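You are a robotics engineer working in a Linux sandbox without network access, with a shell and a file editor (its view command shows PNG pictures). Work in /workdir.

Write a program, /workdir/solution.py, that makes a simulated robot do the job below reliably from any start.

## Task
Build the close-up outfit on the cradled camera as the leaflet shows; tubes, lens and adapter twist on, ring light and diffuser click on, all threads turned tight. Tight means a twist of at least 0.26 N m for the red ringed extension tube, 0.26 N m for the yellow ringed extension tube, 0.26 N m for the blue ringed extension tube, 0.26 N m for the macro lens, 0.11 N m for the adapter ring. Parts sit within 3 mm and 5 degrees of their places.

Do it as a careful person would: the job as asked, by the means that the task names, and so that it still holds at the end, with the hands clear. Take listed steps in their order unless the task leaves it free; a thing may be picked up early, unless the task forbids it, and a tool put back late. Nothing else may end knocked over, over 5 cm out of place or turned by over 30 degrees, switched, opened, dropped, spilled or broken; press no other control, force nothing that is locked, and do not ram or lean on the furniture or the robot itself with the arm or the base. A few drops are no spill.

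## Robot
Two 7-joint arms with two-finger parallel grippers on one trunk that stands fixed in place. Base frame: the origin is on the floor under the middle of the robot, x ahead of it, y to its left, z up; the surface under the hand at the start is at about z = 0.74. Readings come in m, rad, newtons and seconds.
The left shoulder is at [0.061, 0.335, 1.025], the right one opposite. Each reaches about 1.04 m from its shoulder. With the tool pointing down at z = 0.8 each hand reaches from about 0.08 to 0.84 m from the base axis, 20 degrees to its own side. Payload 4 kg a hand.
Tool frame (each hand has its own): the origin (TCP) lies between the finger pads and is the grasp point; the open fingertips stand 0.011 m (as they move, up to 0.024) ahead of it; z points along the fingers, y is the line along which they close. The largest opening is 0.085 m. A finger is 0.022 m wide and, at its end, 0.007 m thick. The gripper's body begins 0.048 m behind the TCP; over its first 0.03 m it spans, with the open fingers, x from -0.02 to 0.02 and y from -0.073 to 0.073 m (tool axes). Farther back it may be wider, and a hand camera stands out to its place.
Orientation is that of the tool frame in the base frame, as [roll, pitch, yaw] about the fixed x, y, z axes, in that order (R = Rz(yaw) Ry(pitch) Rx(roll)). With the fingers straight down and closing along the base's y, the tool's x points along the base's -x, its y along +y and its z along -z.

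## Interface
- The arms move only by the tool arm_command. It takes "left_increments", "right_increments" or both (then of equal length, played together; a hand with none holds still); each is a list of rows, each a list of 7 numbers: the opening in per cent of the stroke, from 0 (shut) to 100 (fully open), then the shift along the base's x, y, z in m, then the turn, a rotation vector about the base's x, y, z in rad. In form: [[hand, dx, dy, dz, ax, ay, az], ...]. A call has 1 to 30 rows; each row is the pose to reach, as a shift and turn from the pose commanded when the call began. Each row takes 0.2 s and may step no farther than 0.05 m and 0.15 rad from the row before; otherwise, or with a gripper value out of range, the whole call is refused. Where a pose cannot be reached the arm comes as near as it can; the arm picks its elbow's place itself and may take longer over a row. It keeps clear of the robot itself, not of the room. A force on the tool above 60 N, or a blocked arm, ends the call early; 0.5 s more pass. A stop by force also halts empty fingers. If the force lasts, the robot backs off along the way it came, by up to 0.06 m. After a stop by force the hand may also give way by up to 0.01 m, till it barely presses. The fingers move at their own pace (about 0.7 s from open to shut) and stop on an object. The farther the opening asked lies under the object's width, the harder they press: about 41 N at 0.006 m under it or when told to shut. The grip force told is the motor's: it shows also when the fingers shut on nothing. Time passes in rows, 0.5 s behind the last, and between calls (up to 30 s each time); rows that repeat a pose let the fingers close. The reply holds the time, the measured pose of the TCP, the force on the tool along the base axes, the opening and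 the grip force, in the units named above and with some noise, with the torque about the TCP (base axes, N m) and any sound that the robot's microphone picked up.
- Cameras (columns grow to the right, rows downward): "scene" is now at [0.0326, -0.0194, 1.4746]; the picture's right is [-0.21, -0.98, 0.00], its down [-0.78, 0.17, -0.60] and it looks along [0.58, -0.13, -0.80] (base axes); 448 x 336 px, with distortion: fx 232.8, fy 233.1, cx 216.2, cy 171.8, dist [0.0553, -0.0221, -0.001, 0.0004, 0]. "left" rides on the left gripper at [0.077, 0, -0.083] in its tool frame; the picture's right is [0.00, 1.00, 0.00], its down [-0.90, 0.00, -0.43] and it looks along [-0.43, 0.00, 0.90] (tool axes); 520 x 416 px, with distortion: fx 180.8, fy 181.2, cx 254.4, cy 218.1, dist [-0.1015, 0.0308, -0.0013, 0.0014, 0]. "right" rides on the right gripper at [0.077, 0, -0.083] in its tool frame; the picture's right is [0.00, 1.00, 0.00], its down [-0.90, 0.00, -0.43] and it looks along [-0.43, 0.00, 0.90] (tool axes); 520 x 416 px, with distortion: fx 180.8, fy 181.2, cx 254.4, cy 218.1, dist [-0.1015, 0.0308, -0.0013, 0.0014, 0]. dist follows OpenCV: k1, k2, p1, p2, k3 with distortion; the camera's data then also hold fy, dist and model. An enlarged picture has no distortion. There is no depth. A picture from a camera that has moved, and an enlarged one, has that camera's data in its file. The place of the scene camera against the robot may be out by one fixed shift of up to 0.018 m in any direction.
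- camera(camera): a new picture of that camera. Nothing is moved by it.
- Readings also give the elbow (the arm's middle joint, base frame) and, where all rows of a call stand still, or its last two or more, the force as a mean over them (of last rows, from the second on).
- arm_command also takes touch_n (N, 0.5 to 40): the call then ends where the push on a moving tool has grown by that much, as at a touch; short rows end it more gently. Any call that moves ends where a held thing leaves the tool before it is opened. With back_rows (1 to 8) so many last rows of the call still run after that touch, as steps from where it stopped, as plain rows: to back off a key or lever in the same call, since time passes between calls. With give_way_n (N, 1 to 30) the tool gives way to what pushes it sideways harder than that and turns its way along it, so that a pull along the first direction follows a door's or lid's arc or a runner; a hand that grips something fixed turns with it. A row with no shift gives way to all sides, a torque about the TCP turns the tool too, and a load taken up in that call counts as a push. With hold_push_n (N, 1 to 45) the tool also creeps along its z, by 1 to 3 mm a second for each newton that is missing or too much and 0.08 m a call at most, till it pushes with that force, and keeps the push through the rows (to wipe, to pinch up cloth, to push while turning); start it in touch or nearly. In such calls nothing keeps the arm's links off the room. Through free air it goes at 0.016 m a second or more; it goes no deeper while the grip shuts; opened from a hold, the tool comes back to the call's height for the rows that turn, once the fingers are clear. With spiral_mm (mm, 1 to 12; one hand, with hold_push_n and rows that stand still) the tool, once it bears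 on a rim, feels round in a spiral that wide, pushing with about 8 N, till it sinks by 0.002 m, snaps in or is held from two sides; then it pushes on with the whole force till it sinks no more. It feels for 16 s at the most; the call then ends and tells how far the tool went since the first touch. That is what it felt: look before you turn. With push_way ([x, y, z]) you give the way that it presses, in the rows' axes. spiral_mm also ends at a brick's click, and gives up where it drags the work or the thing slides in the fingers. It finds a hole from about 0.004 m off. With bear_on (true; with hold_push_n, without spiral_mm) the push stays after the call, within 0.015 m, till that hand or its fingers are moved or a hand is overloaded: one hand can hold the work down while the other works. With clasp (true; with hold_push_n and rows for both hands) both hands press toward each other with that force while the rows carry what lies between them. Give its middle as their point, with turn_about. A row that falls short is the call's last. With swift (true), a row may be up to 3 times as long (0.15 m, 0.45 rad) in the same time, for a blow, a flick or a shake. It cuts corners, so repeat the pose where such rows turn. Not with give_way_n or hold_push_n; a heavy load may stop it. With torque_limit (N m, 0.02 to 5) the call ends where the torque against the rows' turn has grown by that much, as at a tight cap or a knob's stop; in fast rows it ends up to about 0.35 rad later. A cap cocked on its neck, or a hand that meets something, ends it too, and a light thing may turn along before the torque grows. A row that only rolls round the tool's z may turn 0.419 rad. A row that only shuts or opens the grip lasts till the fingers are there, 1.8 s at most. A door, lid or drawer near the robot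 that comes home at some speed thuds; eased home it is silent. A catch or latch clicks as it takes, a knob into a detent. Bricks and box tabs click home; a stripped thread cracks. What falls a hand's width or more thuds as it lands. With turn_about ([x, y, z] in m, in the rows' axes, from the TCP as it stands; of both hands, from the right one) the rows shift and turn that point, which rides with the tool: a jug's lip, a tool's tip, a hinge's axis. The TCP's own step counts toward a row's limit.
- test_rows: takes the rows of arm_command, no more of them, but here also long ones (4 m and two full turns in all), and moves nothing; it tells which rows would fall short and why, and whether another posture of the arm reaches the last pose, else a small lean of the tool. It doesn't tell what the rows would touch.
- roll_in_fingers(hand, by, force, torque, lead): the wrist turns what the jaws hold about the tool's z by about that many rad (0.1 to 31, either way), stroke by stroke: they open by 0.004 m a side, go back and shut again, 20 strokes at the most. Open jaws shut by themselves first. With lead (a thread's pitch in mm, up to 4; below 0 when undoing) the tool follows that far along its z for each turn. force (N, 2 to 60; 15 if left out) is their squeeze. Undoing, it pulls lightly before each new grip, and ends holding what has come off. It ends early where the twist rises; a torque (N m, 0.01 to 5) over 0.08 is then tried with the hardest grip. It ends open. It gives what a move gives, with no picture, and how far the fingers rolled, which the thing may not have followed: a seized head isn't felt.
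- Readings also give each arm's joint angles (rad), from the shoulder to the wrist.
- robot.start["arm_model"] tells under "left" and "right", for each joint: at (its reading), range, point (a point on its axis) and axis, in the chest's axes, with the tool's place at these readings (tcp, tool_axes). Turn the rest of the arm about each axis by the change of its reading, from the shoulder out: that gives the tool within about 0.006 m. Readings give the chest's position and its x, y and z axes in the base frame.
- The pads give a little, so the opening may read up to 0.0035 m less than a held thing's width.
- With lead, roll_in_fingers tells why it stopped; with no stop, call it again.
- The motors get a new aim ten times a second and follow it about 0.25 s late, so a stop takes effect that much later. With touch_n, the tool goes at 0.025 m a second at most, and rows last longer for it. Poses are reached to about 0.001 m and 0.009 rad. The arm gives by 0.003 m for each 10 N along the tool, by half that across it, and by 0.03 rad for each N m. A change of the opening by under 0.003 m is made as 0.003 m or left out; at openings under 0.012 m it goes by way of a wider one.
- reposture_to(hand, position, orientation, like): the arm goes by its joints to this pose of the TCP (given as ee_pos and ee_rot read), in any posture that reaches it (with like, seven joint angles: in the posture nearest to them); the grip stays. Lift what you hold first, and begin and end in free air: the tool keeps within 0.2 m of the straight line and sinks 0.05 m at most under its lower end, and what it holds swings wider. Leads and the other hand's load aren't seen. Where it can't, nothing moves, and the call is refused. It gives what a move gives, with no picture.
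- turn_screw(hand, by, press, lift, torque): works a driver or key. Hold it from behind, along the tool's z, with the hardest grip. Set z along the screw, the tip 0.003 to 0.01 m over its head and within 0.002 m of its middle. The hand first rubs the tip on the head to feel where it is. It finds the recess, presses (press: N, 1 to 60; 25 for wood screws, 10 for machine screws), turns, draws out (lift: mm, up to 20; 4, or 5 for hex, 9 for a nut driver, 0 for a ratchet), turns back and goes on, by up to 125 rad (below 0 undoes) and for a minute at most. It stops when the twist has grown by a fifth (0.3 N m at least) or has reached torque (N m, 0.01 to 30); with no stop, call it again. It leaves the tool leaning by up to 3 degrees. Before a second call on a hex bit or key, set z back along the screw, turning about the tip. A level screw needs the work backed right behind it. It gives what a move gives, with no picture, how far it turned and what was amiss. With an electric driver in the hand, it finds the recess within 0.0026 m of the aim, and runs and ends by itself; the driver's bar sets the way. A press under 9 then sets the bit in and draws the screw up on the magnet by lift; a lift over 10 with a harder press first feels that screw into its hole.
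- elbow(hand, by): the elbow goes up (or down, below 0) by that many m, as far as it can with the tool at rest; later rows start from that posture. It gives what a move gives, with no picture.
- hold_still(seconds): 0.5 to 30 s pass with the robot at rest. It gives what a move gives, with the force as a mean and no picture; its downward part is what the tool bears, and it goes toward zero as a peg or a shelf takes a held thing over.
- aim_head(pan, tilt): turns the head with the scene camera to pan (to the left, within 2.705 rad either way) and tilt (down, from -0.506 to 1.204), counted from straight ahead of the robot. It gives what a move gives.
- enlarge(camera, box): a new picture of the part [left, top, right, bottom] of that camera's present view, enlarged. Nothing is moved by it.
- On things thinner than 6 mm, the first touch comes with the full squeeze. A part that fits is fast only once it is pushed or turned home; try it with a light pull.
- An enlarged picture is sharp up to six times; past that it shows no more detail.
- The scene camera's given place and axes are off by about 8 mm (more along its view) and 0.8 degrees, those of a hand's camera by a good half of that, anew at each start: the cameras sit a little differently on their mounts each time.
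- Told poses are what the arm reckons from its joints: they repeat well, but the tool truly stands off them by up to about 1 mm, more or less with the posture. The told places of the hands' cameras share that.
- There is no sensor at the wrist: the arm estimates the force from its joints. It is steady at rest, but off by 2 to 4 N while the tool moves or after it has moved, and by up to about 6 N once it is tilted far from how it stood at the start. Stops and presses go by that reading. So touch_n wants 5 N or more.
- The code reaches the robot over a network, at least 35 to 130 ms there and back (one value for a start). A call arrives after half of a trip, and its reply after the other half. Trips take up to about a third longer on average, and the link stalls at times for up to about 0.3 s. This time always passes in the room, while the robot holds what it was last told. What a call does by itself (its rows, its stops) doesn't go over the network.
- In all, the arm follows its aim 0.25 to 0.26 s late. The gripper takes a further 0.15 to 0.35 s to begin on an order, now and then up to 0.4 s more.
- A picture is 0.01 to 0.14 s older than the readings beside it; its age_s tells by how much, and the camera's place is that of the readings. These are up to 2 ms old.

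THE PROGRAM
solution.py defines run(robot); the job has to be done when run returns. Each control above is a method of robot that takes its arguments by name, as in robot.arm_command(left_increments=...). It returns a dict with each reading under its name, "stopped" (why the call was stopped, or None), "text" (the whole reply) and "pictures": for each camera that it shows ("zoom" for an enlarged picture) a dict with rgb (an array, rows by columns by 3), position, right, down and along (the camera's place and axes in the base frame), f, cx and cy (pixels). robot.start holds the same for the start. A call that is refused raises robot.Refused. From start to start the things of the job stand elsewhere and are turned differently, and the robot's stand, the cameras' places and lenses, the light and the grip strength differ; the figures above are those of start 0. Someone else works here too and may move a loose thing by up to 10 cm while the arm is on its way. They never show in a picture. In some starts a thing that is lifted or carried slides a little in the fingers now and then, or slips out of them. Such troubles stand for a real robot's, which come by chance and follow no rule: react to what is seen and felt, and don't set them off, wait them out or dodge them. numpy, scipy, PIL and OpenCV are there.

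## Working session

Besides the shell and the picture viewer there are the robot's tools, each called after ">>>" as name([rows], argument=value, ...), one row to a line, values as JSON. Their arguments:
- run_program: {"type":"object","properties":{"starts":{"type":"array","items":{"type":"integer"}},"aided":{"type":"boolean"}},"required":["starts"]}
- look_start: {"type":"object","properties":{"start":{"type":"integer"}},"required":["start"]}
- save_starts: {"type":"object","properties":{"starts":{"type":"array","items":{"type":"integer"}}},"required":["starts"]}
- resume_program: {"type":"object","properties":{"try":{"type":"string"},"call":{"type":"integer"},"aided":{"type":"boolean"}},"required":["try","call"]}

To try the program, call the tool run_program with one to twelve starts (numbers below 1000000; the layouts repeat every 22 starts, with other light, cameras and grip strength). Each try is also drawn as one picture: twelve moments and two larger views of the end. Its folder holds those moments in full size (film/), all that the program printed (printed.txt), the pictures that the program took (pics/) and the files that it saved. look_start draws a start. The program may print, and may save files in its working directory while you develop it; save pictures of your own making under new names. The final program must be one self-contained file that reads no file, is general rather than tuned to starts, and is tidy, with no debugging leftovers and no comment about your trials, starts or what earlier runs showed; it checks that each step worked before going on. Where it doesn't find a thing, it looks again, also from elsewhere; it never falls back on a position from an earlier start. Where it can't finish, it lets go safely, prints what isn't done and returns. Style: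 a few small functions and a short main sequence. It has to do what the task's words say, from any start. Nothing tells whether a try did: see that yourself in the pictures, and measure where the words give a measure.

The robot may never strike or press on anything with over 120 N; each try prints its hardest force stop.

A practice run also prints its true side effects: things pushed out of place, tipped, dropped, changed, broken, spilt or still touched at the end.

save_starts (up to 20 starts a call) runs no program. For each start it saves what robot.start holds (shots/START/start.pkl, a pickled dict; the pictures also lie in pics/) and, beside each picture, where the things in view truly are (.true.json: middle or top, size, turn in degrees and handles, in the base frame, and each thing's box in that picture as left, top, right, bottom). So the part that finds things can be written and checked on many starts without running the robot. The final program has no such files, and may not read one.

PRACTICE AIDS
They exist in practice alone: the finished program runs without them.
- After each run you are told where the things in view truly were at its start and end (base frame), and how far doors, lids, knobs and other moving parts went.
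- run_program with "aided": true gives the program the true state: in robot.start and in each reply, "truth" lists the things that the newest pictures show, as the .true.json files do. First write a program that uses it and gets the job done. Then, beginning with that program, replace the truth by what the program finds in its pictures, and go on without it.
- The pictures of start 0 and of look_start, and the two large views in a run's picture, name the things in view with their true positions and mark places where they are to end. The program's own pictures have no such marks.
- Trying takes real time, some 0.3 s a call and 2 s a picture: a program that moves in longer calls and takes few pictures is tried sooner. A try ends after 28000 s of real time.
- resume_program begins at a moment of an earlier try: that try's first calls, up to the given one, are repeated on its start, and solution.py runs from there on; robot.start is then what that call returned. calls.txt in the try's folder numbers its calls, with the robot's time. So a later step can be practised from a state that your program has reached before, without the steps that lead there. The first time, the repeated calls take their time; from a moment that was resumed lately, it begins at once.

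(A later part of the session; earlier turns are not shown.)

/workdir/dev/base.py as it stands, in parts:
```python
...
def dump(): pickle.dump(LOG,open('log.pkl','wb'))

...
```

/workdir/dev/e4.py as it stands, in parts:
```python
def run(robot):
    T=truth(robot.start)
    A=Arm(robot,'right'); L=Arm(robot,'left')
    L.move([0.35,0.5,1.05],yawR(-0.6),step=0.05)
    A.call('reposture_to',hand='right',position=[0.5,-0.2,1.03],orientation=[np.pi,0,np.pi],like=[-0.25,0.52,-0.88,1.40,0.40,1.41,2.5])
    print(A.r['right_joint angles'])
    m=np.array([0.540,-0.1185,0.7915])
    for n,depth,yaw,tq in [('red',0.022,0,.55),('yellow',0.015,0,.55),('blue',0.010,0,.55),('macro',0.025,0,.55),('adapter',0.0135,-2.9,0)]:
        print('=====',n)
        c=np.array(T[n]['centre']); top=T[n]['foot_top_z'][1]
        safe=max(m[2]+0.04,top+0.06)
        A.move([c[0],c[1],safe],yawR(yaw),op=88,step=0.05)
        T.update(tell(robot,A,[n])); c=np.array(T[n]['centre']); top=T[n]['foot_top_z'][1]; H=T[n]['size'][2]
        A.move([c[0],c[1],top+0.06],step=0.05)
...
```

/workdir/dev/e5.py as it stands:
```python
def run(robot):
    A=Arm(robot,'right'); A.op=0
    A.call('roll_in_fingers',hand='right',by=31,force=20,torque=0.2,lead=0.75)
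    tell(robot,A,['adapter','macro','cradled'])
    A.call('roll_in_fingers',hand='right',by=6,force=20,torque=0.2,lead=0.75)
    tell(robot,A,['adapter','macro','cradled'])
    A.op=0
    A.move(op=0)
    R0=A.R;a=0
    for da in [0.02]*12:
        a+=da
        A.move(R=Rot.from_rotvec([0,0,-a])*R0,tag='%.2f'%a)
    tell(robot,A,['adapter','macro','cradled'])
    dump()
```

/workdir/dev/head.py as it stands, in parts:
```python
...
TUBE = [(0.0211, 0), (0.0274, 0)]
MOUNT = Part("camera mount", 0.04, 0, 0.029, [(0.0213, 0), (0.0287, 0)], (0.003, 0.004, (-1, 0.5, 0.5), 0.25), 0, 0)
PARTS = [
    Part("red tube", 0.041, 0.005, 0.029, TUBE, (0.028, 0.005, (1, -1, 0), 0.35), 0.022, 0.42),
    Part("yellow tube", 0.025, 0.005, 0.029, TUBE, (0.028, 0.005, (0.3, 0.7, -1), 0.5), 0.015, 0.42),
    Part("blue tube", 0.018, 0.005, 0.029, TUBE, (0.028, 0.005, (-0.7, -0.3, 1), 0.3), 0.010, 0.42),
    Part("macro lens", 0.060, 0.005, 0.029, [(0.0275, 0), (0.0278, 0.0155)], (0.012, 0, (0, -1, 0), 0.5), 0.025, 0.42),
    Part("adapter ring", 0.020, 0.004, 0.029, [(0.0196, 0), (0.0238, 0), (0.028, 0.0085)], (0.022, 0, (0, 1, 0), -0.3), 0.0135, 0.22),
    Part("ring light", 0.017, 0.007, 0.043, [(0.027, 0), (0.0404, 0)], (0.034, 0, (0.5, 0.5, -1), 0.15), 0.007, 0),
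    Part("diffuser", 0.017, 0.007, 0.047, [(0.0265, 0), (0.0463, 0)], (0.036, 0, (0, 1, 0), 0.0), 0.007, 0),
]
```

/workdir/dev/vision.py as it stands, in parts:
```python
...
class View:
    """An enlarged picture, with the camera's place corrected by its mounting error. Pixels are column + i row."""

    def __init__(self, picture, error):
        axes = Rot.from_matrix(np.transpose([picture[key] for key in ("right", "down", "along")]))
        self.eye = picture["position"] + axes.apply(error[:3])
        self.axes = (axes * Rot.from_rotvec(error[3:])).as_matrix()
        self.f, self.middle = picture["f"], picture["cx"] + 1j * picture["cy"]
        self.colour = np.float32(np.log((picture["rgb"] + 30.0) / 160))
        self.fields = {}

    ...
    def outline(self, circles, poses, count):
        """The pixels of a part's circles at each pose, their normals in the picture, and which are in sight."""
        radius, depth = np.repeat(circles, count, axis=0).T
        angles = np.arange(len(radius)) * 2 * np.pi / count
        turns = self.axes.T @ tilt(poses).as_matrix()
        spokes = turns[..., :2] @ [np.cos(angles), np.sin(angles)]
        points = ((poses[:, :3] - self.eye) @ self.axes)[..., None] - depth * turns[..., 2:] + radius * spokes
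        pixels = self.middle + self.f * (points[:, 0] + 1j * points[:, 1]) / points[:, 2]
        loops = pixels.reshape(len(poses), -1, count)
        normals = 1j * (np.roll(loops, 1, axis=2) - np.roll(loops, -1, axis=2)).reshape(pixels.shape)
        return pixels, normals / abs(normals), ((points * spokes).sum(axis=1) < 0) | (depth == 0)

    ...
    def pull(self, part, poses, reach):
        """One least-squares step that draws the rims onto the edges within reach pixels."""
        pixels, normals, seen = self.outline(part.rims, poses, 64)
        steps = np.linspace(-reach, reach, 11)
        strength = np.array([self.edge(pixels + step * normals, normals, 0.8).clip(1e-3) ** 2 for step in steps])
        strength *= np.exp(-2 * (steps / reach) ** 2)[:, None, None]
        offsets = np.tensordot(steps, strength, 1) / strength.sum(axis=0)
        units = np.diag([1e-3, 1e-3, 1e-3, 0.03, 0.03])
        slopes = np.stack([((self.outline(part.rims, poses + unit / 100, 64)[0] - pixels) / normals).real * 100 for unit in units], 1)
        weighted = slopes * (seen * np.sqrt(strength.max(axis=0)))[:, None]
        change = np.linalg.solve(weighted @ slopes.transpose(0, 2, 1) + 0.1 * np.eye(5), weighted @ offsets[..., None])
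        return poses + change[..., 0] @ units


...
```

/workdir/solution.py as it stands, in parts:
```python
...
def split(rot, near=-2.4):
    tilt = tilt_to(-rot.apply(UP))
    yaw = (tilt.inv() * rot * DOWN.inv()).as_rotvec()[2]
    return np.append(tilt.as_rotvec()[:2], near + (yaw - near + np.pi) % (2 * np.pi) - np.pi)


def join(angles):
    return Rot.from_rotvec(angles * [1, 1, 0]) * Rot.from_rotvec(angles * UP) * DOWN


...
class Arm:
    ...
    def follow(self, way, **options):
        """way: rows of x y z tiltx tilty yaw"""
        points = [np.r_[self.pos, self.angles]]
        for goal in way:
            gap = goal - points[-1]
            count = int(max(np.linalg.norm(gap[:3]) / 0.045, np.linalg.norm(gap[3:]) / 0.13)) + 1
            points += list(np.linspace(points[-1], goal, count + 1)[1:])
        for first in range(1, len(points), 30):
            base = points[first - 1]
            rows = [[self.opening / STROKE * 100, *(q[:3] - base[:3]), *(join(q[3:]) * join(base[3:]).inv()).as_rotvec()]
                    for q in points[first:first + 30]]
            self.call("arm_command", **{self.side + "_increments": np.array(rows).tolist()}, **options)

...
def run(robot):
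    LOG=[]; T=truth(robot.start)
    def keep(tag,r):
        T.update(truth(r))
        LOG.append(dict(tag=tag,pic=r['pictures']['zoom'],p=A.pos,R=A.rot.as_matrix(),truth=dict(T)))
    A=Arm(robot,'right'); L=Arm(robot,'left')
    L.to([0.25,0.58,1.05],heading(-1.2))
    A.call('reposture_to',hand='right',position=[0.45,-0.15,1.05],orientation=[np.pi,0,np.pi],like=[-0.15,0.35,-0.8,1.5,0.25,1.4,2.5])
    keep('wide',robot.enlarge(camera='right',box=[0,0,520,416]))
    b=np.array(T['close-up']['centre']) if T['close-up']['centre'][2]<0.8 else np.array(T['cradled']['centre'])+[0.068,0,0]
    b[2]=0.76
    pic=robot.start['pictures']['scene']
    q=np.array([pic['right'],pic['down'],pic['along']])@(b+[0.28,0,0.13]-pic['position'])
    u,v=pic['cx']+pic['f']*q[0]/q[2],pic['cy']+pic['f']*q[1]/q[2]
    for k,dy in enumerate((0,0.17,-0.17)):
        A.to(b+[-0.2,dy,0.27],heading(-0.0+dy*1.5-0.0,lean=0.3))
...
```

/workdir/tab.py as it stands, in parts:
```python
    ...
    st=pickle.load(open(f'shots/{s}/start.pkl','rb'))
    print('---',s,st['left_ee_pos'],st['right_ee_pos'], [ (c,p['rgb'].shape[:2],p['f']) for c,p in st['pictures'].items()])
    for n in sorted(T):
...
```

```bash
cd /workdir/dev && mkdir -p old && mv vision.py head.py old/ && cat > main.py <<'E'
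"""Builds the close-up outfit on the cradled camera, with the right hand and its camera."""
from collections import namedtuple

import cv2
import numpy as np
from scipy.ndimage import maximum_filter1d
from scipy.optimize import least_squares
from scipy.spatial.transform import Rotation as Rot

UP = np.array([0.0, 0.0, 1.0])
DOWN = Rot.from_euler("xyz", [np.pi, 0, np.pi])
RANDOM = np.random.default_rng(0)

# sink: how deep a part sits in the one below. rims: its sharp circular edges, as (radius, depth under the top).
# mark: a circle of telling colour, as (radius, depth, weights on log RGB, least value).
# grip: how deep the fingertips go. wall: the middle radius of the wall, for parts too wide for the jaws.
# lead, torque: the pitch of the thread and the twist to tighten it with; parts without them click on.
Part = namedtuple("Part", "name height sink radius rims mark grip wall lead torque", defaults=[0] * 4)
TUBE = [(0.0211, 0), (0.0274, 0)]
MOUNT = Part("camera mount", 0.044, 0, 0.029, [(0.0213, 0), (0.0287, 0)], (0.003, 0.004, (-1, 0.5, 0.5), 0.2))
PARTS = [
    Part("red tube", 0.041, 0.005, 0.029, TUBE, (0.028, 0.005, (1, -1, 0), 0.25), 0.022, lead=1, torque=0.42),
    Part("yellow tube", 0.025, 0.005, 0.029, TUBE, (0.028, 0.005, (0.3, 0.7, -1), 0.35), 0.015, lead=1, torque=0.42),
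    Part("blue tube", 0.018, 0.005, 0.029, TUBE, (0.028, 0.005, (-0.7, -0.3, 1), 0.25), 0.010, lead=1, torque=0.42),
    Part("macro lens", 0.060, 0.005, 0.029, [(0.0275, 0), (0.0278, 0.0155)], (0.012, 0, (0, -1, 0), 0.8), 0.025,
         lead=1, torque=0.42),
    Part("adapter ring", 0.020, 0.003, 0.029, [(0.0196, 0), (0.0238, 0), (0.028, 0.0085)], (0.022, 0, (0, 1, 0), -0.7),
         0.0135, lead=0.75, torque=0.25),
    Part("ring light", 0.017, 0, 0.043, [(0.027, 0), (0.0404, 0)], (0.034, 0, (0, 1, 0), -0.4), 0.007, wall=0.0337),
    Part("diffuser", 0.017, 0.0055, 0.047, [(0.0265, 0), (0.0463, 0)], (0.036, 0, (0, 1, 0), -0.3), 0.007, wall=0.0367),
]

# Blocks are (x, y, half length, half width, corner radius, top). The rig is given from the middle of the mount:
# table, work board, cradled camera, and the leaning leaflet in three steps.
RIG = np.array([[0, 0, 2, 2, 0, -0.0515], [0.075, 0.004, 0.165, 0.21, 0, -0.0435], [0.003, 0.004, 0.043, 0.064, 0, 0.005],
                [0.46, 0, 0.2, 0.3, 0, 0.01], [0.49, 0, 0.2, 0.3, 0, 0.08], [0.53, 0, 0.2, 0.3, 0, 0.22]])
WORK_AREA = np.array([0.57, -0.05, 0.79])

SHOULDER, WRIST, REACH, STROKE = np.array([0.06, -0.33, 1.025]), 0.31, 0.72, 0.085
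YAWS = np.arange(-4.4, -0.39, 0.2)
HOVER = 0.07


class Trouble(Exception):
    """A step did not work."""


def require(condition, complaint):
    if not condition:
        raise Trouble(complaint)


# A part's pose is the middle of its top and the x and y of the turn that tilts its axis.
# The hand's pose is its TCP, the same tilt, and a yaw.

def tilt(pose):
    return Rot.from_rotvec(np.insert(np.asarray(pose, float)[..., 3:5], 2, 0, axis=-1))


def attitude(pose):
    return tilt(pose) * Rot.from_rotvec(np.multiply.outer(pose[..., 5], UP)) * DOWN


def part_pose(top, axis):
    hinge = np.cross(UP, axis)[:2]
    return np.r_[top, hinge * np.arctan2(np.hypot(*hinge), axis[2]) / (np.hypot(*hinge) + 1e-9)]


def hand_pose(tcp, turn, yaw_near):
    pose = part_pose(tcp, -turn.apply(UP))
    yaw = (tilt(pose).inv() * turn * DOWN.inv()).as_rotvec()[2]
    return np.r_[pose, yaw_near + (yaw - yaw_near + np.pi) % (2 * np.pi) - np.pi]


def shifted(pose, shift):
    return np.r_[pose[:3] + shift, pose[3:]]


def sample(image, pixels):
    return np.concatenate([cv2.remap(image, np.float32(rows.real), np.float32(rows.imag), cv2.INTER_LINEAR)
                           for rows in np.array_split(pixels, len(pixels) // 30000 + 1)])


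class View:
    """An enlarged picture, with the camera's place corrected by its mounting error. Pixels are column + i row."""

    def __init__(self, picture, error):
        axes = Rot.from_matrix(np.transpose([picture[key] for key in ("right", "down", "along")]))
        self.eye = picture["position"] + axes.apply(error[:3])
        self.axes = (axes * Rot.from_rotvec(error[3:])).as_matrix()
        self.f, self.middle = picture["f"], picture["cx"] + 1j * picture["cy"]
        colour = np.log(picture["rgb"] + 30.0)
        self.colour = np.float32(colour - np.percentile(colour, 75, axis=(0, 1)))
        self.edges = {}

    def edge(self, pixels, normals, blur):
        """From 0 to 1: how clearly an edge, weak or strong, runs across each normal."""
        if blur not in self.edges:
            soft = cv2.GaussianBlur(self.colour, (0, 0), blur)
            edges = ((cv2.Sobel(soft, -1, 1, 0) + 1j * cv2.Sobel(soft, -1, 0, 1)) ** 2).sum(axis=2)
            edges /= cv2.dilate(abs(edges), np.ones((2 * int(1.5 * blur) + 3,) * 2)) + (0.5 / (blur + 0.5)) ** 2
            self.edges[blur] = np.dstack([edges.real, edges.imag])
        found = sample(self.edges[blur], pixels)
        return ((found[..., 0] + 1j * found[..., 1]) * normals.conj() ** 2).real

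    def outline(self, circles, poses, count):
        """The pixels of a part's circles at each pose, their normals in the picture, and which are in sight."""
        radius, depth = np.float32(np.repeat(circles, count, axis=0).T)
        angles = np.arange(len(radius)) * 2 * np.pi / count
        turns = np.float32(self.axes.T @ tilt(poses).as_matrix())
        spokes = turns[..., :2] @ np.float32([np.cos(angles), np.sin(angles)])
        points = np.float32((poses[:, :3] - self.eye) @ self.axes)[..., None] - depth * turns[..., 2:] + radius * spokes
        pixels = self.middle + self.f * (points[:, 0] + 1j * points[:, 1]) / points[:, 2]
        loops = pixels.reshape(len(poses), -1, count)
        normals = 1j * (np.roll(loops, 1, axis=2) - np.roll(loops, -1, axis=2)).reshape(pixels.shape)
        return pixels, normals / abs(normals), ((points * spokes).sum(axis=1) < 0) | (depth == 0)

    def marked(self, part, poses, blur):
        """From 0 to 1: how well the part's telling colour shows at each pose."""
        radius, depth, weights, least = part.mark
        likeness = np.clip((self.colour @ np.float32(weights) - least) * 5 + 0.5, 0, 1)
        likeness = cv2.dilate(likeness, np.ones((int(2 * blur) | 1,) * 2))
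        values = sample(likeness, self.outline([(radius, depth)], poses, 16)[0])
        return np.sort(values, axis=1)[:, -3 if depth else 0:].mean(axis=1)

    def outlined(self, part, poses, blur, count):
        pixels, normals, seen = self.outline(part.rims, poses, count)
        return (self.edge(pixels, normals, blur) * seen).sum(axis=1) / seen.sum(axis=1)

    def best(self, part, poses, keep, blur, count):
        merit = self.outlined(part, poses, blur, count) * (0.4 + 0.6 * self.marked(part, poses, blur))
        return poses[np.argsort(-merit)[:keep]]

    def pull(self, part, poses, reach):
        """One least-squares step that draws the rims onto the edges within reach pixels."""
        pixels, normals, seen = self.outline(part.rims, poses, 64)
        steps = np.linspace(-reach, reach, 11)
        strength = np.array([self.edge(pixels + step * normals, normals, 0.8).clip(1e-3) ** 2 for step in steps])
        strength *= np.exp(-2 * (steps / reach) ** 2)[:, None, None]
        offsets = np.tensordot(steps, strength, 1) / strength.sum(axis=0)
        units = np.diag([3e-4, 3e-4, 3e-4, 0.01, 0.01])
        slopes = np.stack([((self.outline(part.rims, poses + unit, 64)[0] - pixels) / normals).real for unit in units], 1)
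        weighted = slopes * (seen * np.sqrt(strength.max(axis=0)))[:, None]
        change = np.linalg.solve(weighted @ slopes.transpose(0, 2, 1) + 0.01 * np.eye(5), weighted @ offsets[..., None])
        return poses + change[..., 0] @ units

    def fit(self, part, guess, spread, draws=15000):
        """The part's likeliest pose within guess +- spread, and how well its rims and its mark show there."""
        scale = self.f / np.linalg.norm(guess[:3] - self.eye)
        low, high = guess - spread, guess + spread
        poses = guess + RANDOM.uniform(-1, 1, (draws, 5)) ** [1, 1, 1, 3, 3] * spread
        for size, keep in ((0.002, 1000), (0.0012, 400), (0.0007, 60)):
            best = self.best(part, poses, keep, size * scale, 16)
            poses = np.repeat(best, 8000 // keep, axis=0)
            poses = np.clip(poses + RANDOM.normal(size=poses.shape) * size * [0.5, 0.5, 1, 30, 30], low, high)
        for size in np.geomspace(0.002, 0.0005, 12):
            best = np.clip(self.pull(part, best, max(2, size * scale)), low, high)
        best = self.best(part, best, 1, 0.8, 64)
        return best[0], self.outlined(part, best, 0.8, 64)[0], self.marked(part, best, 1)[0]


def tip_ahead(opening):
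    """How far the fingertips stand ahead of the TCP."""
    return np.sqrt(0.0571 ** 2 - (opening / 2 - 0.0049) ** 2) - 0.032


def hand_balls(opening):
    """The fingers, gripper, cameras and wrist as balls (x, y, z, radius) in the tool frame."""
    y, z = opening / 2, tip_ahead(opening)
    half = np.array([[0.007, y + 0.0035, z - 0.004, 0.004], [-0.007, y + 0.0035, z - 0.004, 0.004],
                     [0, y + 0.004, z - 0.022, 0.011], [0, y + 0.01, -0.035, 0.018], [0, 0.05, -0.066, 0.026],
                     [0, 0, -0.11, 0.046], [0.077, 0, -0.095, 0.026], [0.045, 0.025, -0.16, 0.032],
                     [0, 0, -0.17, 0.05], [0, 0, -0.24, 0.055], [0, 0, -0.31, 0.06]])
    return np.vstack([half, half * [1, -1, 1, 1]])


def gaps(poses, balls, blocks):
    """How far each ball stands beside and above each block, at each of the hand's poses."""
    middles = poses[:, None, :3] + balls[:, :3] @ attitude(poses).as_matrix().transpose(0, 2, 1)
    beside = np.linalg.norm((abs(middles[:, :, None, :2] - blocks[:, :2]) - blocks[:, 2:4]).clip(0), axis=-1)
    return beside - blocks[:, 4], middles[..., 2:] - blocks[:, 5]


def stretch(pose):
    """The distance from the shoulder to the wrist."""
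    return np.linalg.norm(pose[..., :3] - attitude(pose).apply(UP) * WRIST - SHOULDER, axis=-1)


class Hand:
    """The right hand. Its load is the held part, with its top and axis in the tool frame."""

    def __init__(self, robot):
        self.robot, self.opening, self.load, self.camera_error = robot, STROKE, None, np.zeros(6)
        self.read(robot.start)
        self.lens = robot.start["pictures"]["right"]
        self.eye = self.turn.inv().apply(self.lens["position"] - self.pose[:3])
        self.eye_axes = self.turn.inv().apply([self.lens[key] for key in ("right", "down", "along")])

    def read(self, reply):
        self.turn, self.width = Rot.from_euler("xyz", reply["right_ee_rot"]), reply["right_width"]
        self.pose = hand_pose(reply["right_ee_pos"], self.turn, reply["right_joint angles"][6] - 2.4)
        return reply

    def call(self, control, **arguments):
        return self.read(getattr(self.robot, control)(**arguments))

    def rows(self, way):
        turns = (attitude(way[1:]) * attitude(way[0]).inv()).as_rotvec()
        return np.c_[np.full(len(turns), self.opening / STROKE * 100), way[1:, :3] - way[0, :3], turns].tolist()

    def command(self, way, **options):
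        return self.call("arm_command", right_increments=self.rows(np.array(way)), **options)

    def follow(self, *goals):
        way = [self.pose]
        for goal in goals:
            way += list(line(way[-1], goal)[1:])
        for first in range(0, len(way) - 1, 20):
            stopped = self.command(way[first:first + 21])["stopped"]
            require(not stopped, stopped)
        require(np.linalg.norm(self.pose[:3] - way[-1][:3]) < 0.01, "the arm fell short")

    def settle(self, goal, point=np.zeros(3)):
        """Moves to goal, and corrects till the point of the tool frame is where it should be."""
        self.follow(goal)
        for _ in range(3):
            miss = goal[:3] + attitude(goal).apply(point) - self.pose[:3] - self.turn.apply(point)
            if np.hypot(*miss[:2]) > 0.0004:
                self.follow(shifted(self.pose, miss))

    def feel(self, goal, force, step):
        """Moves slowly to goal; True if something was touched on the way."""
        return bool(self.command(line(self.pose, goal, step), touch_n=force)["stopped"])

    def press(self, force, **options):
        return self.command([self.pose] * 3, hold_push_n=force, push_way=[0, 0, -1], **options)

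    def grip(self, opening):
        self.opening = opening
        self.command([self.pose] * 2)

    def can_follow(self, *goals):
        way = np.vstack([np.linspace(self.pose, goals[0], 12), *goals[1:]])
        return "short" not in self.robot.test_rows(right_increments=self.rows(way))["text"]

    def travel(self, goal, blocks):
        """Moves to goal on a low way that clears the blocks."""
        balls = hand_balls(max(self.width, self.opening))
        if self.load:
            part, top, axis = self.load
            balls = np.vstack([balls, np.r_[top + axis * (part.radius - part.height), part.radius]])
        way = line(self.pose, goal)
        beside, above = gaps(way, balls, blocks)
        lifts = np.where(beside < balls[:, 3:] + 0.015, balls[:, 3:] + 0.015 - above, 0).max(axis=(1, 2))
        way[:, 2] += maximum_filter1d(lifts, 3)
        self.follow(*way, goal)

    def hold(self, part, pose):
        self.load = part, self.turn.inv().apply(pose[:3] - self.pose[:3]), self.turn.inv().apply(tilt(pose).apply(UP))

    def held_pose(self):
        return part_pose(self.pose[:3] + self.turn.apply(self.load[1]), self.turn.apply(self.load[2]))

    def carrying(self, top, yaw):
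        """The hand's pose at about this yaw that has its load upright, with its top there."""
        turn = Rot.from_rotvec(UP * (yaw - self.pose[5])) * tilt(self.held_pose()).inv() * self.turn
        return hand_pose(top - turn.apply(self.load[1]), turn, yaw)

    def view(self, point, radius):
        x, y, z = self.eye_axes @ (self.turn.inv().apply(point - self.pose[:3]) - self.eye)
        middle = np.array([self.lens["cx"], self.lens["cy"]]) + self.lens["f"] * np.array([x, y]) / z
        half = np.array([1.25, 1]) * max(35, self.lens["f"] * radius / z)
        size = np.array(self.lens["rgb"].shape[1::-1])
        half = np.minimum(half, size / 2)
        middle = np.clip(middle, half, size - half)
        reply = self.robot.enlarge(camera="right", box=np.r_[middle - half, middle + half].clip(0).tolist())
        return View(reply["pictures"]["zoom"], self.camera_error)

    def look(self, part, guess, off=0.015, askew=0.45):
        """The pose of a part close by that is within off metres and askew radians of guess."""
        view = self.view(guess[:3], part.radius + off + 0.005)
        pose, outlined, _ = view.fit(part, guess, np.array([off, off, 0.7 * off, askew, askew]))
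        require(outlined > 0.4, f"the {part.name} is not seen where it should be")
        return pose


def line(start, goal, step=0.045):
    count = max(np.linalg.norm(goal[:3] - start[:3]) / step, np.linalg.norm(goal[3:] - start[3:]) / 0.13)
    return np.linspace(start, goal, int(count) + 2)


class Bench:
    """What is known of the table: the mount, the top part of the outfit so far, and the loose parts."""

    def __init__(self, mount):
        self.mount, self.top, self.seat, self.loose = mount, MOUNT, np.r_[mount, 0, 0], {}

    def blocks(self, without=None):
        things = [(self.top, self.seat)] + [(part, pose) for part, pose in self.loose_parts() if part is not without]
        columns = [[*pose[:2] - tilt(pose).apply(UP)[:2] * part.height / 2, 0, 0,
                    part.radius + np.hypot(*pose[3:]) * part.height / 2, pose[2] + np.hypot(*pose[3:]) * part.radius]
                   for part, pose in things]
        return np.vstack([RIG + [*self.mount[:2], 0, 0, 0, self.mount[2]], columns])

    def loose_parts(self):
        return [(part, self.loose[part.name]) for part in PARTS if part.name in self.loose]

    def skyline(self):
        """The blocks, with a slab as high as the tallest loose part, wherever that may stand by now."""
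        return np.vstack([self.blocks(), [0, 0, 2, 2, 0, self.mount[2] + 0.017]])


def make_room(hand):
    """Parks the left arm and gives the right one a posture with the elbow up."""
    hand.call("reposture_to", hand="left", position=[0.25, 0.58, 1.05], orientation=[np.pi, 0, -2.5])
    hand.call("reposture_to", hand="right", position=[0.45, -0.1, 1.05], orientation=[np.pi, 0, 0.3],
              like=[0.2, 0.35, -0.3, 1.5, 0.1, 1.3, -0.3])


def sightings(hand, bench, parts, spread):
    """Looks from one vantage after another. Yields, after each, the best pose so far of each part that was seen."""
    seen = []
    for x, y in ((-0.1, 0.12), (-0.1, -0.12), (-0.2, 0), (-0.04, -0.02), (-0.16, 0.25), (-0.12, -0.25)):
        hand.travel(np.r_[bench.mount + [x, y, 0.25], 0, -0.25, -2.9], bench.skyline())
        for side in (-1, 1):
            middle = bench.mount + [0.245 - spread[0], side * spread[1], -0.046]
            view = hand.view(middle, 0.2)
            for part in parts:
                pose, outlined, marked = view.fit(part, np.r_[middle + UP * part.height, 0, 0], spread, 100000)
                seen.append((outlined * marked, part, pose))
        found, taken = {}, [] if parts == [MOUNT] else [(bench.top, bench.seat)]
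        for merit, part, pose in sorted(seen, key=lambda sighting: -sighting[0]):
            free = all(np.hypot(*(pose - other)[:2]) > 0.7 * (part.radius + thing.radius) for thing, other in taken)
            if merit > 0.3 and free and part.name not in found:
                found[part.name] = pose
                taken.append((part, pose))
        yield found


def find_mount(hand):
    bench = Bench(WORK_AREA)
    for found in sightings(hand, bench, [MOUNT], np.array([0.22, 0.14, 0.02, 0.05, 0.05])):
        if found:
            return found[MOUNT.name][:3]
    raise Trouble("the cradled camera was not found")


def survey(hand, bench, parts):
    for count, bench.loose in enumerate(sightings(hand, bench, parts, np.array([0.24, 0.19, 0.008, 0.45, 0.45]))):
        if len(bench.loose) == len(parts):
            return
    require(parts[0].name in bench.loose, f"the {parts[0].name} was not found")


def calibrate(hand, mount):
    """Finds the mounting error of the hand's camera from views of the mount all round. Returns the mount's place."""
    shots = []
    for shift, lean_x, lean_y, yaw in (((-0.08, 0.1, 0.22), 0, 0, -3.2), ((-0.02, 0, 0.06), 0, 0, -3.8),
                                       ((0.01, -0.035, 0.075), 0.42, 0, -2.9), ((-0.05, -0.015, 0.11), 0.15, -0.4, -2.1),
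                                       ((-0.02, 0.025, 0.075), -0.38, -0.2, -1.2), ((0, 0, 0.06), 0, 0, -0.6),
                                       ((-0.03, -0.12, 0.22), 0, 0, -0.9)):
        hand.travel(np.r_[mount + shift, lean_x, lean_y, yaw], Bench(mount).skyline())
        view = hand.view(mount, 0.055)
        pose, outlined, _ = view.fit(MOUNT, np.r_[mount, 0, 0], np.array([0.035, 0.035, 0.03, 0.08, 0.08]))
        if outlined > 0.4:
            shots.append((view, (pose[:3] - view.eye) @ view.axes))
    require(len(shots) > 4, "the camera mount does not show clearly")

    def misses(x):
        told = [Rot.from_rotvec(-x[3:6]).apply((x[6:] - view.eye) @ view.axes - x[:3]) for view, _ in shots]
        return np.concatenate([np.r_[a / np.linalg.norm(a) * np.linalg.norm(b) - b, (np.linalg.norm(a) - np.linalg.norm(b)) * 0.06 / b[2]]
                               for a, (_, b) in zip(told, shots)])

    solution = least_squares(misses, np.r_[np.zeros(6), mount], loss="soft_l1", f_scale=0.0005, x_scale=0.001).x
    hand.camera_error = solution[:6]
    return solution[6:]


def grip_width(part):
    """The opening with which the fingers go down, and the one at which they hold the part."""
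    return (0.04, 0.02) if part.wall else (0.076, 0.056)


def choose_grip(hand, bench, part, pose):
    """The roomiest grip that the arm reaches, and the pose over it from which the camera sees the part."""
    opening, width = grip_width(part)
    axis, grips, hovers, leans = tilt(pose).apply(UP), [], [], []
    for yaw in YAWS:
        for lean in np.linspace(-0.7, 0.7, 15):
            turn = attitude(np.r_[pose, yaw]) * Rot.from_rotvec([0, lean, 0])
            tcp = pose[:3] - axis * (part.grip - 0.006 * abs(np.sin(lean))) - turn.apply(UP) * tip_ahead(width)
            centred = hand_pose(tcp, turn, yaw)
            for side in {-part.wall, part.wall}:
                grips.append(shifted(centred, turn.apply([0, side, 0])))
                hovers.append(shifted(centred, axis * HOVER))
                leans.append(lean)
    grips, hovers, balls = np.array(grips), np.array(hovers), hand_balls(opening)
    costs = 10 * np.square(leans) + 0.1 * abs(grips[:, 5] - hand.pose[5])
    for poses in grips, hovers:
        beside, above = gaps(poses, balls, bench.blocks(without=part))
        room = np.hypot(beside.clip(0), above.clip(0)) - balls[:, 3:]
        costs += np.exp(-room / 0.004).sum(axis=(1, 2)) + np.where(stretch(poses) < REACH, 0, np.inf)
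    for index in np.argsort(costs)[:40]:
        if costs[index] < 100 and hand.can_follow(hovers[index], grips[index]):
            return grips[index], hovers[index]
    raise Trouble(f"no grip reaches the {part.name}")


def take(hand, bench, part):
    """Picks the part up where a last close look shows it."""
    opening, width = grip_width(part)
    grip, hover = choose_grip(hand, bench, part, bench.loose[part.name])
    for _ in range(4):
        hand.travel(hover, bench.skyline())
        pose = hand.look(part, bench.loose[part.name])
        pose[3:] *= np.hypot(*pose[3:]) > 0.05
        bench.loose[part.name] = pose
        grip, hover = choose_grip(hand, bench, part, pose)
        if np.linalg.norm((hover - hand.pose) * [1, 1, 1, 0.05, 0.05, 0.05]) < 0.006:
            break
    axis = tilt(pose).apply(UP)
    hand.opening = opening
    hand.follow(shifted(grip, axis * HOVER))
    hand.settle(shifted(grip, axis * (part.grip + 0.008)))
    require(not hand.feel(grip, 10, 0.005), f"the fingers met something beside the {part.name}")
    hand.grip(0)
    require(abs(hand.width - width) < 0.006, f"the {part.name} is not in the fingers")
    hand.hold(part, pose)
    del bench.loose[part.name]
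    hand.follow(shifted(grip, axis * HOVER))


def put_on(hand, bench, part):
    """Lowers the held part into its seat and lets go of it there."""
    for _ in range(3):
        top = bench.seat[:3] + UP * (part.height - part.sink)
        options = [hand.carrying(top + UP * 0.045, yaw) for yaw in YAWS]
        options = [shifted(pose, -2 * part.radius * attitude(pose * [1, 1, 1, 0, 0, 1]).apply([1, 0, 0])) for pose in options]
        hand.travel(min(options, key=lambda pose: abs(stretch(pose) - 0.6) + 0.02 * abs(pose[5] - hand.pose[5])), bench.skyline())
        bench.seat = hand.look(bench.top, bench.seat, 0.008, 0.03) * [1, 1, 1, 0, 0]
        hand.hold(part, hand.look(part, hand.held_pose()))
        goal = hand.carrying(bench.seat[:3] + UP * (part.height - part.sink), hand.pose[5])
        hand.follow(shifted(goal, UP * 0.03))
        hand.settle(shifted(goal, UP * (part.sink + 0.004)), hand.load[1] - hand.load[2] * part.height)
        hand.feel(shifted(hand.pose, -UP * (part.sink + 0.012)), 6, 0.002)
        if part.sink and hand.pose[2] - goal[2] > 0.3 * part.sink:
            hand.press(10, spiral_mm=3)
        if hand.pose[2] - goal[2] < max(0.3 * part.sink, 0.001):
            return let_go(hand, part)
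        hand.follow(shifted(hand.pose, UP * 0.03))
    raise Trouble(f"the {part.name} does not go into its seat")


def let_go(hand, part):
    hand.load = None
    hand.grip(grip_width(part)[1] + 0.015)
    hand.follow(shifted(hand.pose, UP * (part.grip + 0.03)))
    hand.opening = STROKE


def inspect(hand, bench, part, sink):
    """The pose of the part on the outfit, which has to be centred, level and sunk this deep."""
    goal = shifted(bench.seat, UP * (part.height - sink))
    hand.travel(np.r_[shifted(goal, UP * 0.055), -2.6], bench.skyline())
    pose = hand.look(part, goal, 0.01)
    require(np.hypot(*(pose - goal)[:2]) < 0.002 and abs(pose[2] - goal[2]) < 0.0025 and np.hypot(*pose[3:]) < 0.06,
            f"the {part.name} does not sit right")
    return pose * [1, 1, 1, 0, 0]


def twist(hand, part, pose):
    """Turns the part till the torque is reached twice over with no more turn to speak of."""
    grip = np.r_[shifted(pose, UP * (tip_ahead(0.056) - part.grip)), hand.pose[5]]
    hand.opening = 0.07
    hand.settle(shifted(grip, UP * (part.grip + 0.003)))
    require(not hand.feel(grip, 10, 0.005), f"the fingers met the {part.name}")
    for _ in range(4):
        reply = hand.call("roll_in_fingers", hand="right", by=15 if part.lead < 1 else 3, force=20, torque=part.torque, lead=part.lead)
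        if "torque asked" in (reply["stopped"] or "") and abs(reply["fingers rolled"]) < 0.15:
            return let_go(hand, part)
    raise Trouble(f"the {part.name} does not come tight")


def click(hand, part, pose):
    """Presses the part with both fingertips till it snaps on."""
    touch = np.r_[shifted(pose, UP * tip_ahead(0.062)), hand.pose[5]]
    hand.opening = 0.062
    hand.settle(shifted(touch, UP * 0.005))
    hand.feel(shifted(touch, -UP * 0.005), 6, 0.002)
    snapped = any("snap" in hand.press(force)["text"] for force in (14, 20, 26, 32, 38))
    for _ in range(2):
        hand.command(line(hand.pose, shifted(touch, UP * 0.02)))
    hand.opening = STROKE
    require(snapped, f"the {part.name} does not click on")


def add(hand, bench, part):
    if part.name not in bench.loose:
        survey(hand, bench, PARTS[PARTS.index(part):])
    take(hand, bench, part)
    put_on(hand, bench, part)
    (twist if part.torque else click)(hand, part, inspect(hand, bench, part, part.sink))
    bench.top, bench.seat = part, inspect(hand, bench, part, part.sink or 0.0075)


def run(robot):
    hand = Hand(robot)
    make_room(hand)
    bench = Bench(calibrate(hand, find_mount(hand)))
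    for part in PARTS:
        add(hand, bench, part)
    hand.follow(shifted(hand.pose, [-0.15, 0, 0.03]))
E
cat > wrap.py <<'E'


# ---- development logging ----
import pickle, time, traceback
np.set_printoptions(precision=4, suppress=True, linewidth=220)
_LOG, _PICS, _T, _S = [], [], {}, dict(t=0, n=0)
def _say(*a):
    _LOG.append(' '.join(str(x) for x in a))
class _Proxy:
    def __init__(s, robot):
        s._r = robot; s.start = robot.start; s.Refused = robot.Refused
    def __getattr__(s, name):
        def f(**kw):
            try: r = getattr(s._r, name)(**kw)
            except Exception as e:
                _say('REFUSED', name, str(e)[:300]); raise
            _S['n'] += 1; _S['t'] = r.get('t', _S['t'])
            for t in r.get('truth') or []: _T[t['name']] = t
            if name == 'enlarge':
                _PICS.append(dict(pic=r['pictures']['zoom'], t=_S['t'], truth=dict(_T), fits=[])); return r
            extra = [l[:230] for l in r['text'].split('\n') if not l.startswith(('left_', 'right_', 'chest', 'head pan', 't:', 'left joints', 'right joints'))]
            if name == 'test_rows':
                _say('   test', extra); return r
            o = {k: v for k, v in kw.items() if 'increments' not in k and k not in ('hand', 'push_way')}
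            p = hand_pose(r['right_ee_pos'], Rot.from_euler('xyz', r['right_ee_rot']), r['right_joint angles'][6] - 2.4)
            _say(f"  #{_S['n']} {r['t']} {name[:4]}{len(kw.get('right_increments', []))} {o or ''} {p} F={r['right_force']} w={r['right_width']} q={np.round(r['right_joint angles'], 1)[4:]}", extra or '')
            return r
        return f
_fit = View.fit
def _logged_fit(s, part, guess, spread, draws=15000):
    t0 = time.time(); out = _fit(s, part, guess, spread, draws)
    key = [k for k in _T if part.name.split()[0] in k and 'lead' not in k and 'plug' not in k and (part.name != 'ring light' or k == 'ring light')]
    note = ''
    if key:
        t = _T[key[0]]; c = out[0][:3] - tilt(out[0]).apply(UP) * part.height / 2
        if part is MOUNT: c = out[0][:3] + [0.007, 0.004, -0.0175]
        note = f"err={((c - t['centre']) * 1000).round(1)} tilt={t['tilt']}"
    if _PICS: _PICS[-1]['fits'].append((part.name, guess, spread, draws, out)); _PICS[-1]['error'] = _S['hand'].camera_error
    _say(f"   fit[{len(_PICS) - 1}] {part.name} {out[0][:3]} tilt={np.degrees(out[0][3:]).round(1)} d={((out[0] - guess)[:3] * 1000).round(1)} q={out[1]:.2f} m={out[2]:.2f} {note}")
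    return out
View.fit = _logged_fit
_init = Hand.__init__
def _hinit(s, robot): _init(s, robot); _S['hand'] = s
Hand.__init__ = _hinit
def _traced(name):
    f = globals()[name]
    def g(*a, **k):
        _say(f"> {name} t={_S['t']}", *[x.name for x in a if isinstance(x, Part)])
        try: out = f(*a, **k)
        except Trouble as e:
            if not hasattr(e, 'said'):
                e.said = 1; _say('TROUBLE', name, e); print(f"[{_S['t']} #{_S['n']} {name}] {str(e)[:120]}")
            raise
        if name == 'calibrate': _say('cal', _S['hand'].camera_error * 1000, out)
        return out
    globals()[name] = g
for _n in 'find_mount survey calibrate take put_on inspect twist click recover put_down'.split():
    if _n in globals(): _traced(_n)
_run = run
def run(robot):
    try: _run(_Proxy(robot))
    except Exception: print(traceback.format_exc()[-600:]); _say(traceback.format_exc())
    finally:
        print('end t', _S['t'])
        open('log.txt', 'w').write('\n'.join(_LOG) + '\n')
        for p in _PICS: p['pic'] = dict(p['pic'], rgb=cv2.imencode('.png', p['pic']['rgb'])[1])
        pickle.dump(_PICS, open('log.pkl', 'wb'))
E
cat > build.sh <<'E'
#!/bin/sh
cd /workdir && cat dev/main.py dev/wrap.py > solution.py && python3 -c "import solution"
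E
chmod +x build.sh; ./build.sh; df -h /workdir | tail -1; du -sh /workdir/runs
```

```text
/dev/vda        252G  1.8G   80G   3% /
308M	/workdir/runs
```

>>> run_program(starts=[0,13,5], aided=true)

```text
start 0: the program ran to its end; ended at 464 s after 218 calls; force stops 0; side effects: none; picture: runs/015_start0/film.png
truly, at the start (base frame, m): red ringed extension tube middle [0.48, 0.113, 0.765], turned 39.0 degrees; yellow ringed extension tube middle [0.618, 0.034, 0.76], turned -62.0 degrees; blue ringed extension tube middle [0.634, -0.054, 0.757], turned -79.0 degrees; macro lens middle [0.452, 0.019, 0.778], turned -100.0 degrees; adapter ring middle [0.645, -0.14, 0.758], turned -90.0 degrees; ring light middle [0.664, -0.334, 0.755], turned 107.0 degrees; diffuser ring middle [0.727, -0.18, 0.756], turned -90.0 degrees; cradled camera body middle [0.547, -0.115, 0.774], turned -90.0 degrees; close-up work board middle [0.615, -0.115, 0.755], turned -90.0 degrees; blue plug middle [0.499, 0.36, 0.746], turned -90.0 degrees; red plug middle [0.499, 0.4, 0.746], turned -90.0 degrees; blue lead middle [0.67, 0.36, 0.743]
truly, at the end (base frame, m): red ringed extension tube middle [0.54, -0.119, 0.807], turned 115.0 degrees; yellow ringed extension tube middle [0.54, -0.119, 0.835], turned 1.0 degrees; blue ringed extension tube middle [0.54, -0.119, 0.852], turned 174.0 degrees; macro lens middle [0.54, -0.119, 0.886], turned -68.0 degrees; adapter ring middle [0.54, -0.119, 0.922], turned 0.0 degrees; ring light middle [0.63, -0.383, 0.748], turned 101.0 degrees; diffuser ring middle [0.727, -0.18, 0.756], turned -90.0 degrees; close-up work board middle [0.615, -0.115, 0.755], turned -90.0 degrees; cradled camera body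 middle [0.547, -0.115, 0.774], turned -91.0 degrees; white lead middle [0.67, -0.58, 0.743]; green lead middle [0.67, -0.615, 0.743]; white plug middle [0.5, -0.58, 0.745], turned -90.0 degrees; close-up leaflet middle [0.894, -0.094, 0.873], turned -89.0 degrees; white plug middle [0.841, -0.58, 0.745], turned -90.0 degrees; green plug middle [0.497, -0.614, 0.746], turned -90.0 degrees; yellow lead middle [0.67, -0.65, 0.743]
[463.5 #218 take] the ring light is not in the fingers
", line 511, in run
    add(hand, bench, part)
    ~~~^^^^^^^^^^^^^^^^^^^
  File "solution.py", line 500, in add
    take(hand, bench, part)
    ~~~~^^^^^^^^^^^^^^^^^^^
  File "solution.py", line 561, in g
    try: out = f(*a, **k)
               ~^^^^^^^^^
  File "solution.py", line 427, in take
    require(abs(hand.width - width) < 0.006, f"the {part.name} is not in the fingers")
    ~~~~~~~^^^^^^^^^^^^^^^^^^^^^^^^^^^^^^^^^^^^^^^^^^^^^^^^^^^^^^^^^^^^^^^^^^^^^^^^^^^
  File "solution.py", line 50, in require
    raise Trouble(complaint)
<run_path>.Trouble: the ring light is not in the fingers

end t 463.5

start 13: the program ran to its end; ended at 153 s after 76 calls; force stops 0; side effects: none; picture: runs/015_start13/film.png
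truly, at the start (base frame, m): red ringed extension tube middle [0.629, 0.127, 0.768], turned -110.0 degrees; yellow ringed extension tube middle [0.721, 0.207, 0.758], turned 81.0 degrees; blue ringed extension tube middle [0.737, 0.109, 0.757], turned -160.0 degrees; macro lens middle [0.508, -0.155, 0.778], turned -62.0 degrees; adapter ring middle [0.696, 0.022, 0.758], turned -76.0 degrees; ring light middle [0.686, -0.232, 0.755], turned 95.0 degrees; diffuser ring middle [0.755, -0.084, 0.756], turned 10.0 degrees; cradled camera body middle [0.597, -0.015, 0.774], turned -90.0 degrees; close-up work board middle [0.665, -0.015, 0.755], turned -90.0 degrees
truly, at the end (base frame, m): red ringed extension tube middle [0.59, -0.019, 0.807], turned 143.0 degrees; yellow ringed extension tube middle [0.721, 0.207, 0.758], turned 81.0 degrees; blue ringed extension tube middle [0.737, 0.109, 0.757], turned -160.0 degrees; macro lens middle [0.508, -0.155, 0.778], turned -62.0 degrees; adapter ring middle [0.696, 0.022, 0.758], turned -76.0 degrees; ring light middle [0.686, -0.232, 0.755], turned 95.0 degrees; diffuser ring middle [0.755, -0.084, 0.756], turned 10.0 degrees; blue lead middle [0.72, 0.46, 0.743]; close-up work board middle [0.665, -0.015, 0.755], turned -90.0 degrees; cradled camera body middle [0.597, -0.015, 0.774], turned -91.0 degrees; red lead middle [0.72, 0.5, 0.743]; blue plug middle [0.55, 0.46, 0.746], turned -90.0 degrees; blue plug middle [0.89, 0.46, 0.746], turned -90.0 degrees; close-up leaflet middle [0.95, -0.006, 0.873], turned -90.0 degrees; red plug middle [0.55, 0.5, 0.746], turned -90.0 degrees; red plug middle [0.89, 0.5, 0.746], turned -90.0 degrees
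[153.2 #76 take] no grip reaches the yellow tube
~~~~^^^^^^^^^^^^^^^
  File "solution.py", line 511, in run
    add(hand, bench, part)
    ~~~^^^^^^^^^^^^^^^^^^^
  File "solution.py", line 500, in add
    take(hand, bench, part)
    ~~~~^^^^^^^^^^^^^^^^^^^
  File "solution.py", line 561, in g
    try: out = f(*a, **k)
               ~^^^^^^^^^
  File "solution.py", line 418, in take
    grip, hover = choose_grip(hand, bench, part, pose)
                  ~~~~~~~~~~~^^^^^^^^^^^^^^^^^^^^^^^^^
  File "solution.py", line 406, in choose_grip
    raise Trouble(f"no grip reaches the {part.name}")
<run_path>.Trouble: no grip reaches the yellow tube

end t 153.2

start 5: the program ran to its end; ended at 256 s after 125 calls; force stops 0; side effects: none; picture: runs/015_start5/film.png
truly, at the start (base frame, m): red ringed extension tube middle [0.551, -0.003, 0.768], turned 35.0 degrees; yellow ringed extension tube middle [0.806, -0.11, 0.76], turned -102.0 degrees; blue ringed extension tube middle [0.789, -0.359, 0.757], turned -116.0 degrees; macro lens middle [0.527, -0.353, 0.778], turned -101.0 degrees; adapter ring middle [0.695, -0.19, 0.758], turned -90.0 degrees; ring light middle [0.685, -0.364, 0.756], turned 79.0 degrees; diffuser ring middle [0.777, -0.23, 0.756], turned -90.0 degrees; blue plug middle [0.55, 0.31, 0.746], turned -90.0 degrees; cradled camera body middle [0.597, -0.165, 0.774], turned -90.0 degrees; red plug middle [0.55, 0.35, 0.746], turned -90.0 degrees; white plug middle [0.55, -0.63, 0.745], turned -90.0 degrees; blue lead middle [0.72, 0.31, 0.743]; close-up work board middle [0.665, -0.165, 0.755], turned -90.0 degrees; green plug middle [0.547, -0.664, 0.746], turned -90.0 degrees; red lead middle [0.72, 0.35, 0.743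]; yellow plug middle [0.539, -0.701, 0.747], turned -90.0 degrees
truly, at the end (base frame, m): red ringed extension tube middle [0.59, -0.169, 0.807], turned 89.0 degrees; yellow ringed extension tube middle [0.59, -0.169, 0.835], turned 106.0 degrees; blue ringed extension tube middle [0.789, -0.359, 0.757], turned -116.0 degrees; macro lens middle [0.527, -0.353, 0.778], turned -101.0 degrees; adapter ring middle [0.695, -0.19, 0.758], turned -90.0 degrees; ring light middle [0.685, -0.364, 0.756], turned 79.0 degrees; diffuser ring middle [0.777, -0.23, 0.756], turned -90.0 degrees; white plug middle [0.55, -0.63, 0.745], turned -90.0 degrees; green plug middle [0.547, -0.664, 0.746], turned -90.0 degrees; cradled camera body middle [0.597, -0.165, 0.774], turned -90.0 degrees; yellow plug middle [0.539, -0.701, 0.747], turned -90.0 degrees; close-up work board middle [0.665, -0.165, 0.755], turned -90.0 degrees; white lead middle [0.72, -0.63, 0.743]
[253.5 #125 survey] the blue tube was not found
dd(hand, bench, part)
    ~~~^^^^^^^^^^^^^^^^^^^
  File "solution.py", line 499, in add
    survey(hand, bench, PARTS[PARTS.index(part):])
    ~~~~~~^^^^^^^^^^^^^^^^^^^^^^^^^^^^^^^^^^^^^^^^
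  File "solution.py", line 561, in g
    try: out = f(*a, **k)
               ~^^^^^^^^^
  File "solution.py", line 352, in survey
    require(parts[0].name in bench.loose, f"the {parts[0].name} was not found")
    ~~~~~~~^^^^^^^^^^^^^^^^^^^^^^^^^^^^^^^^^^^^^^^^^^^^^^^^^^^^^^^^^^^^^^^^^^^^
  File "solution.py", line 50, in require
    raise Trouble(complaint)
<run_path>.Trouble: the blue tube was not found

end t 253.5
```

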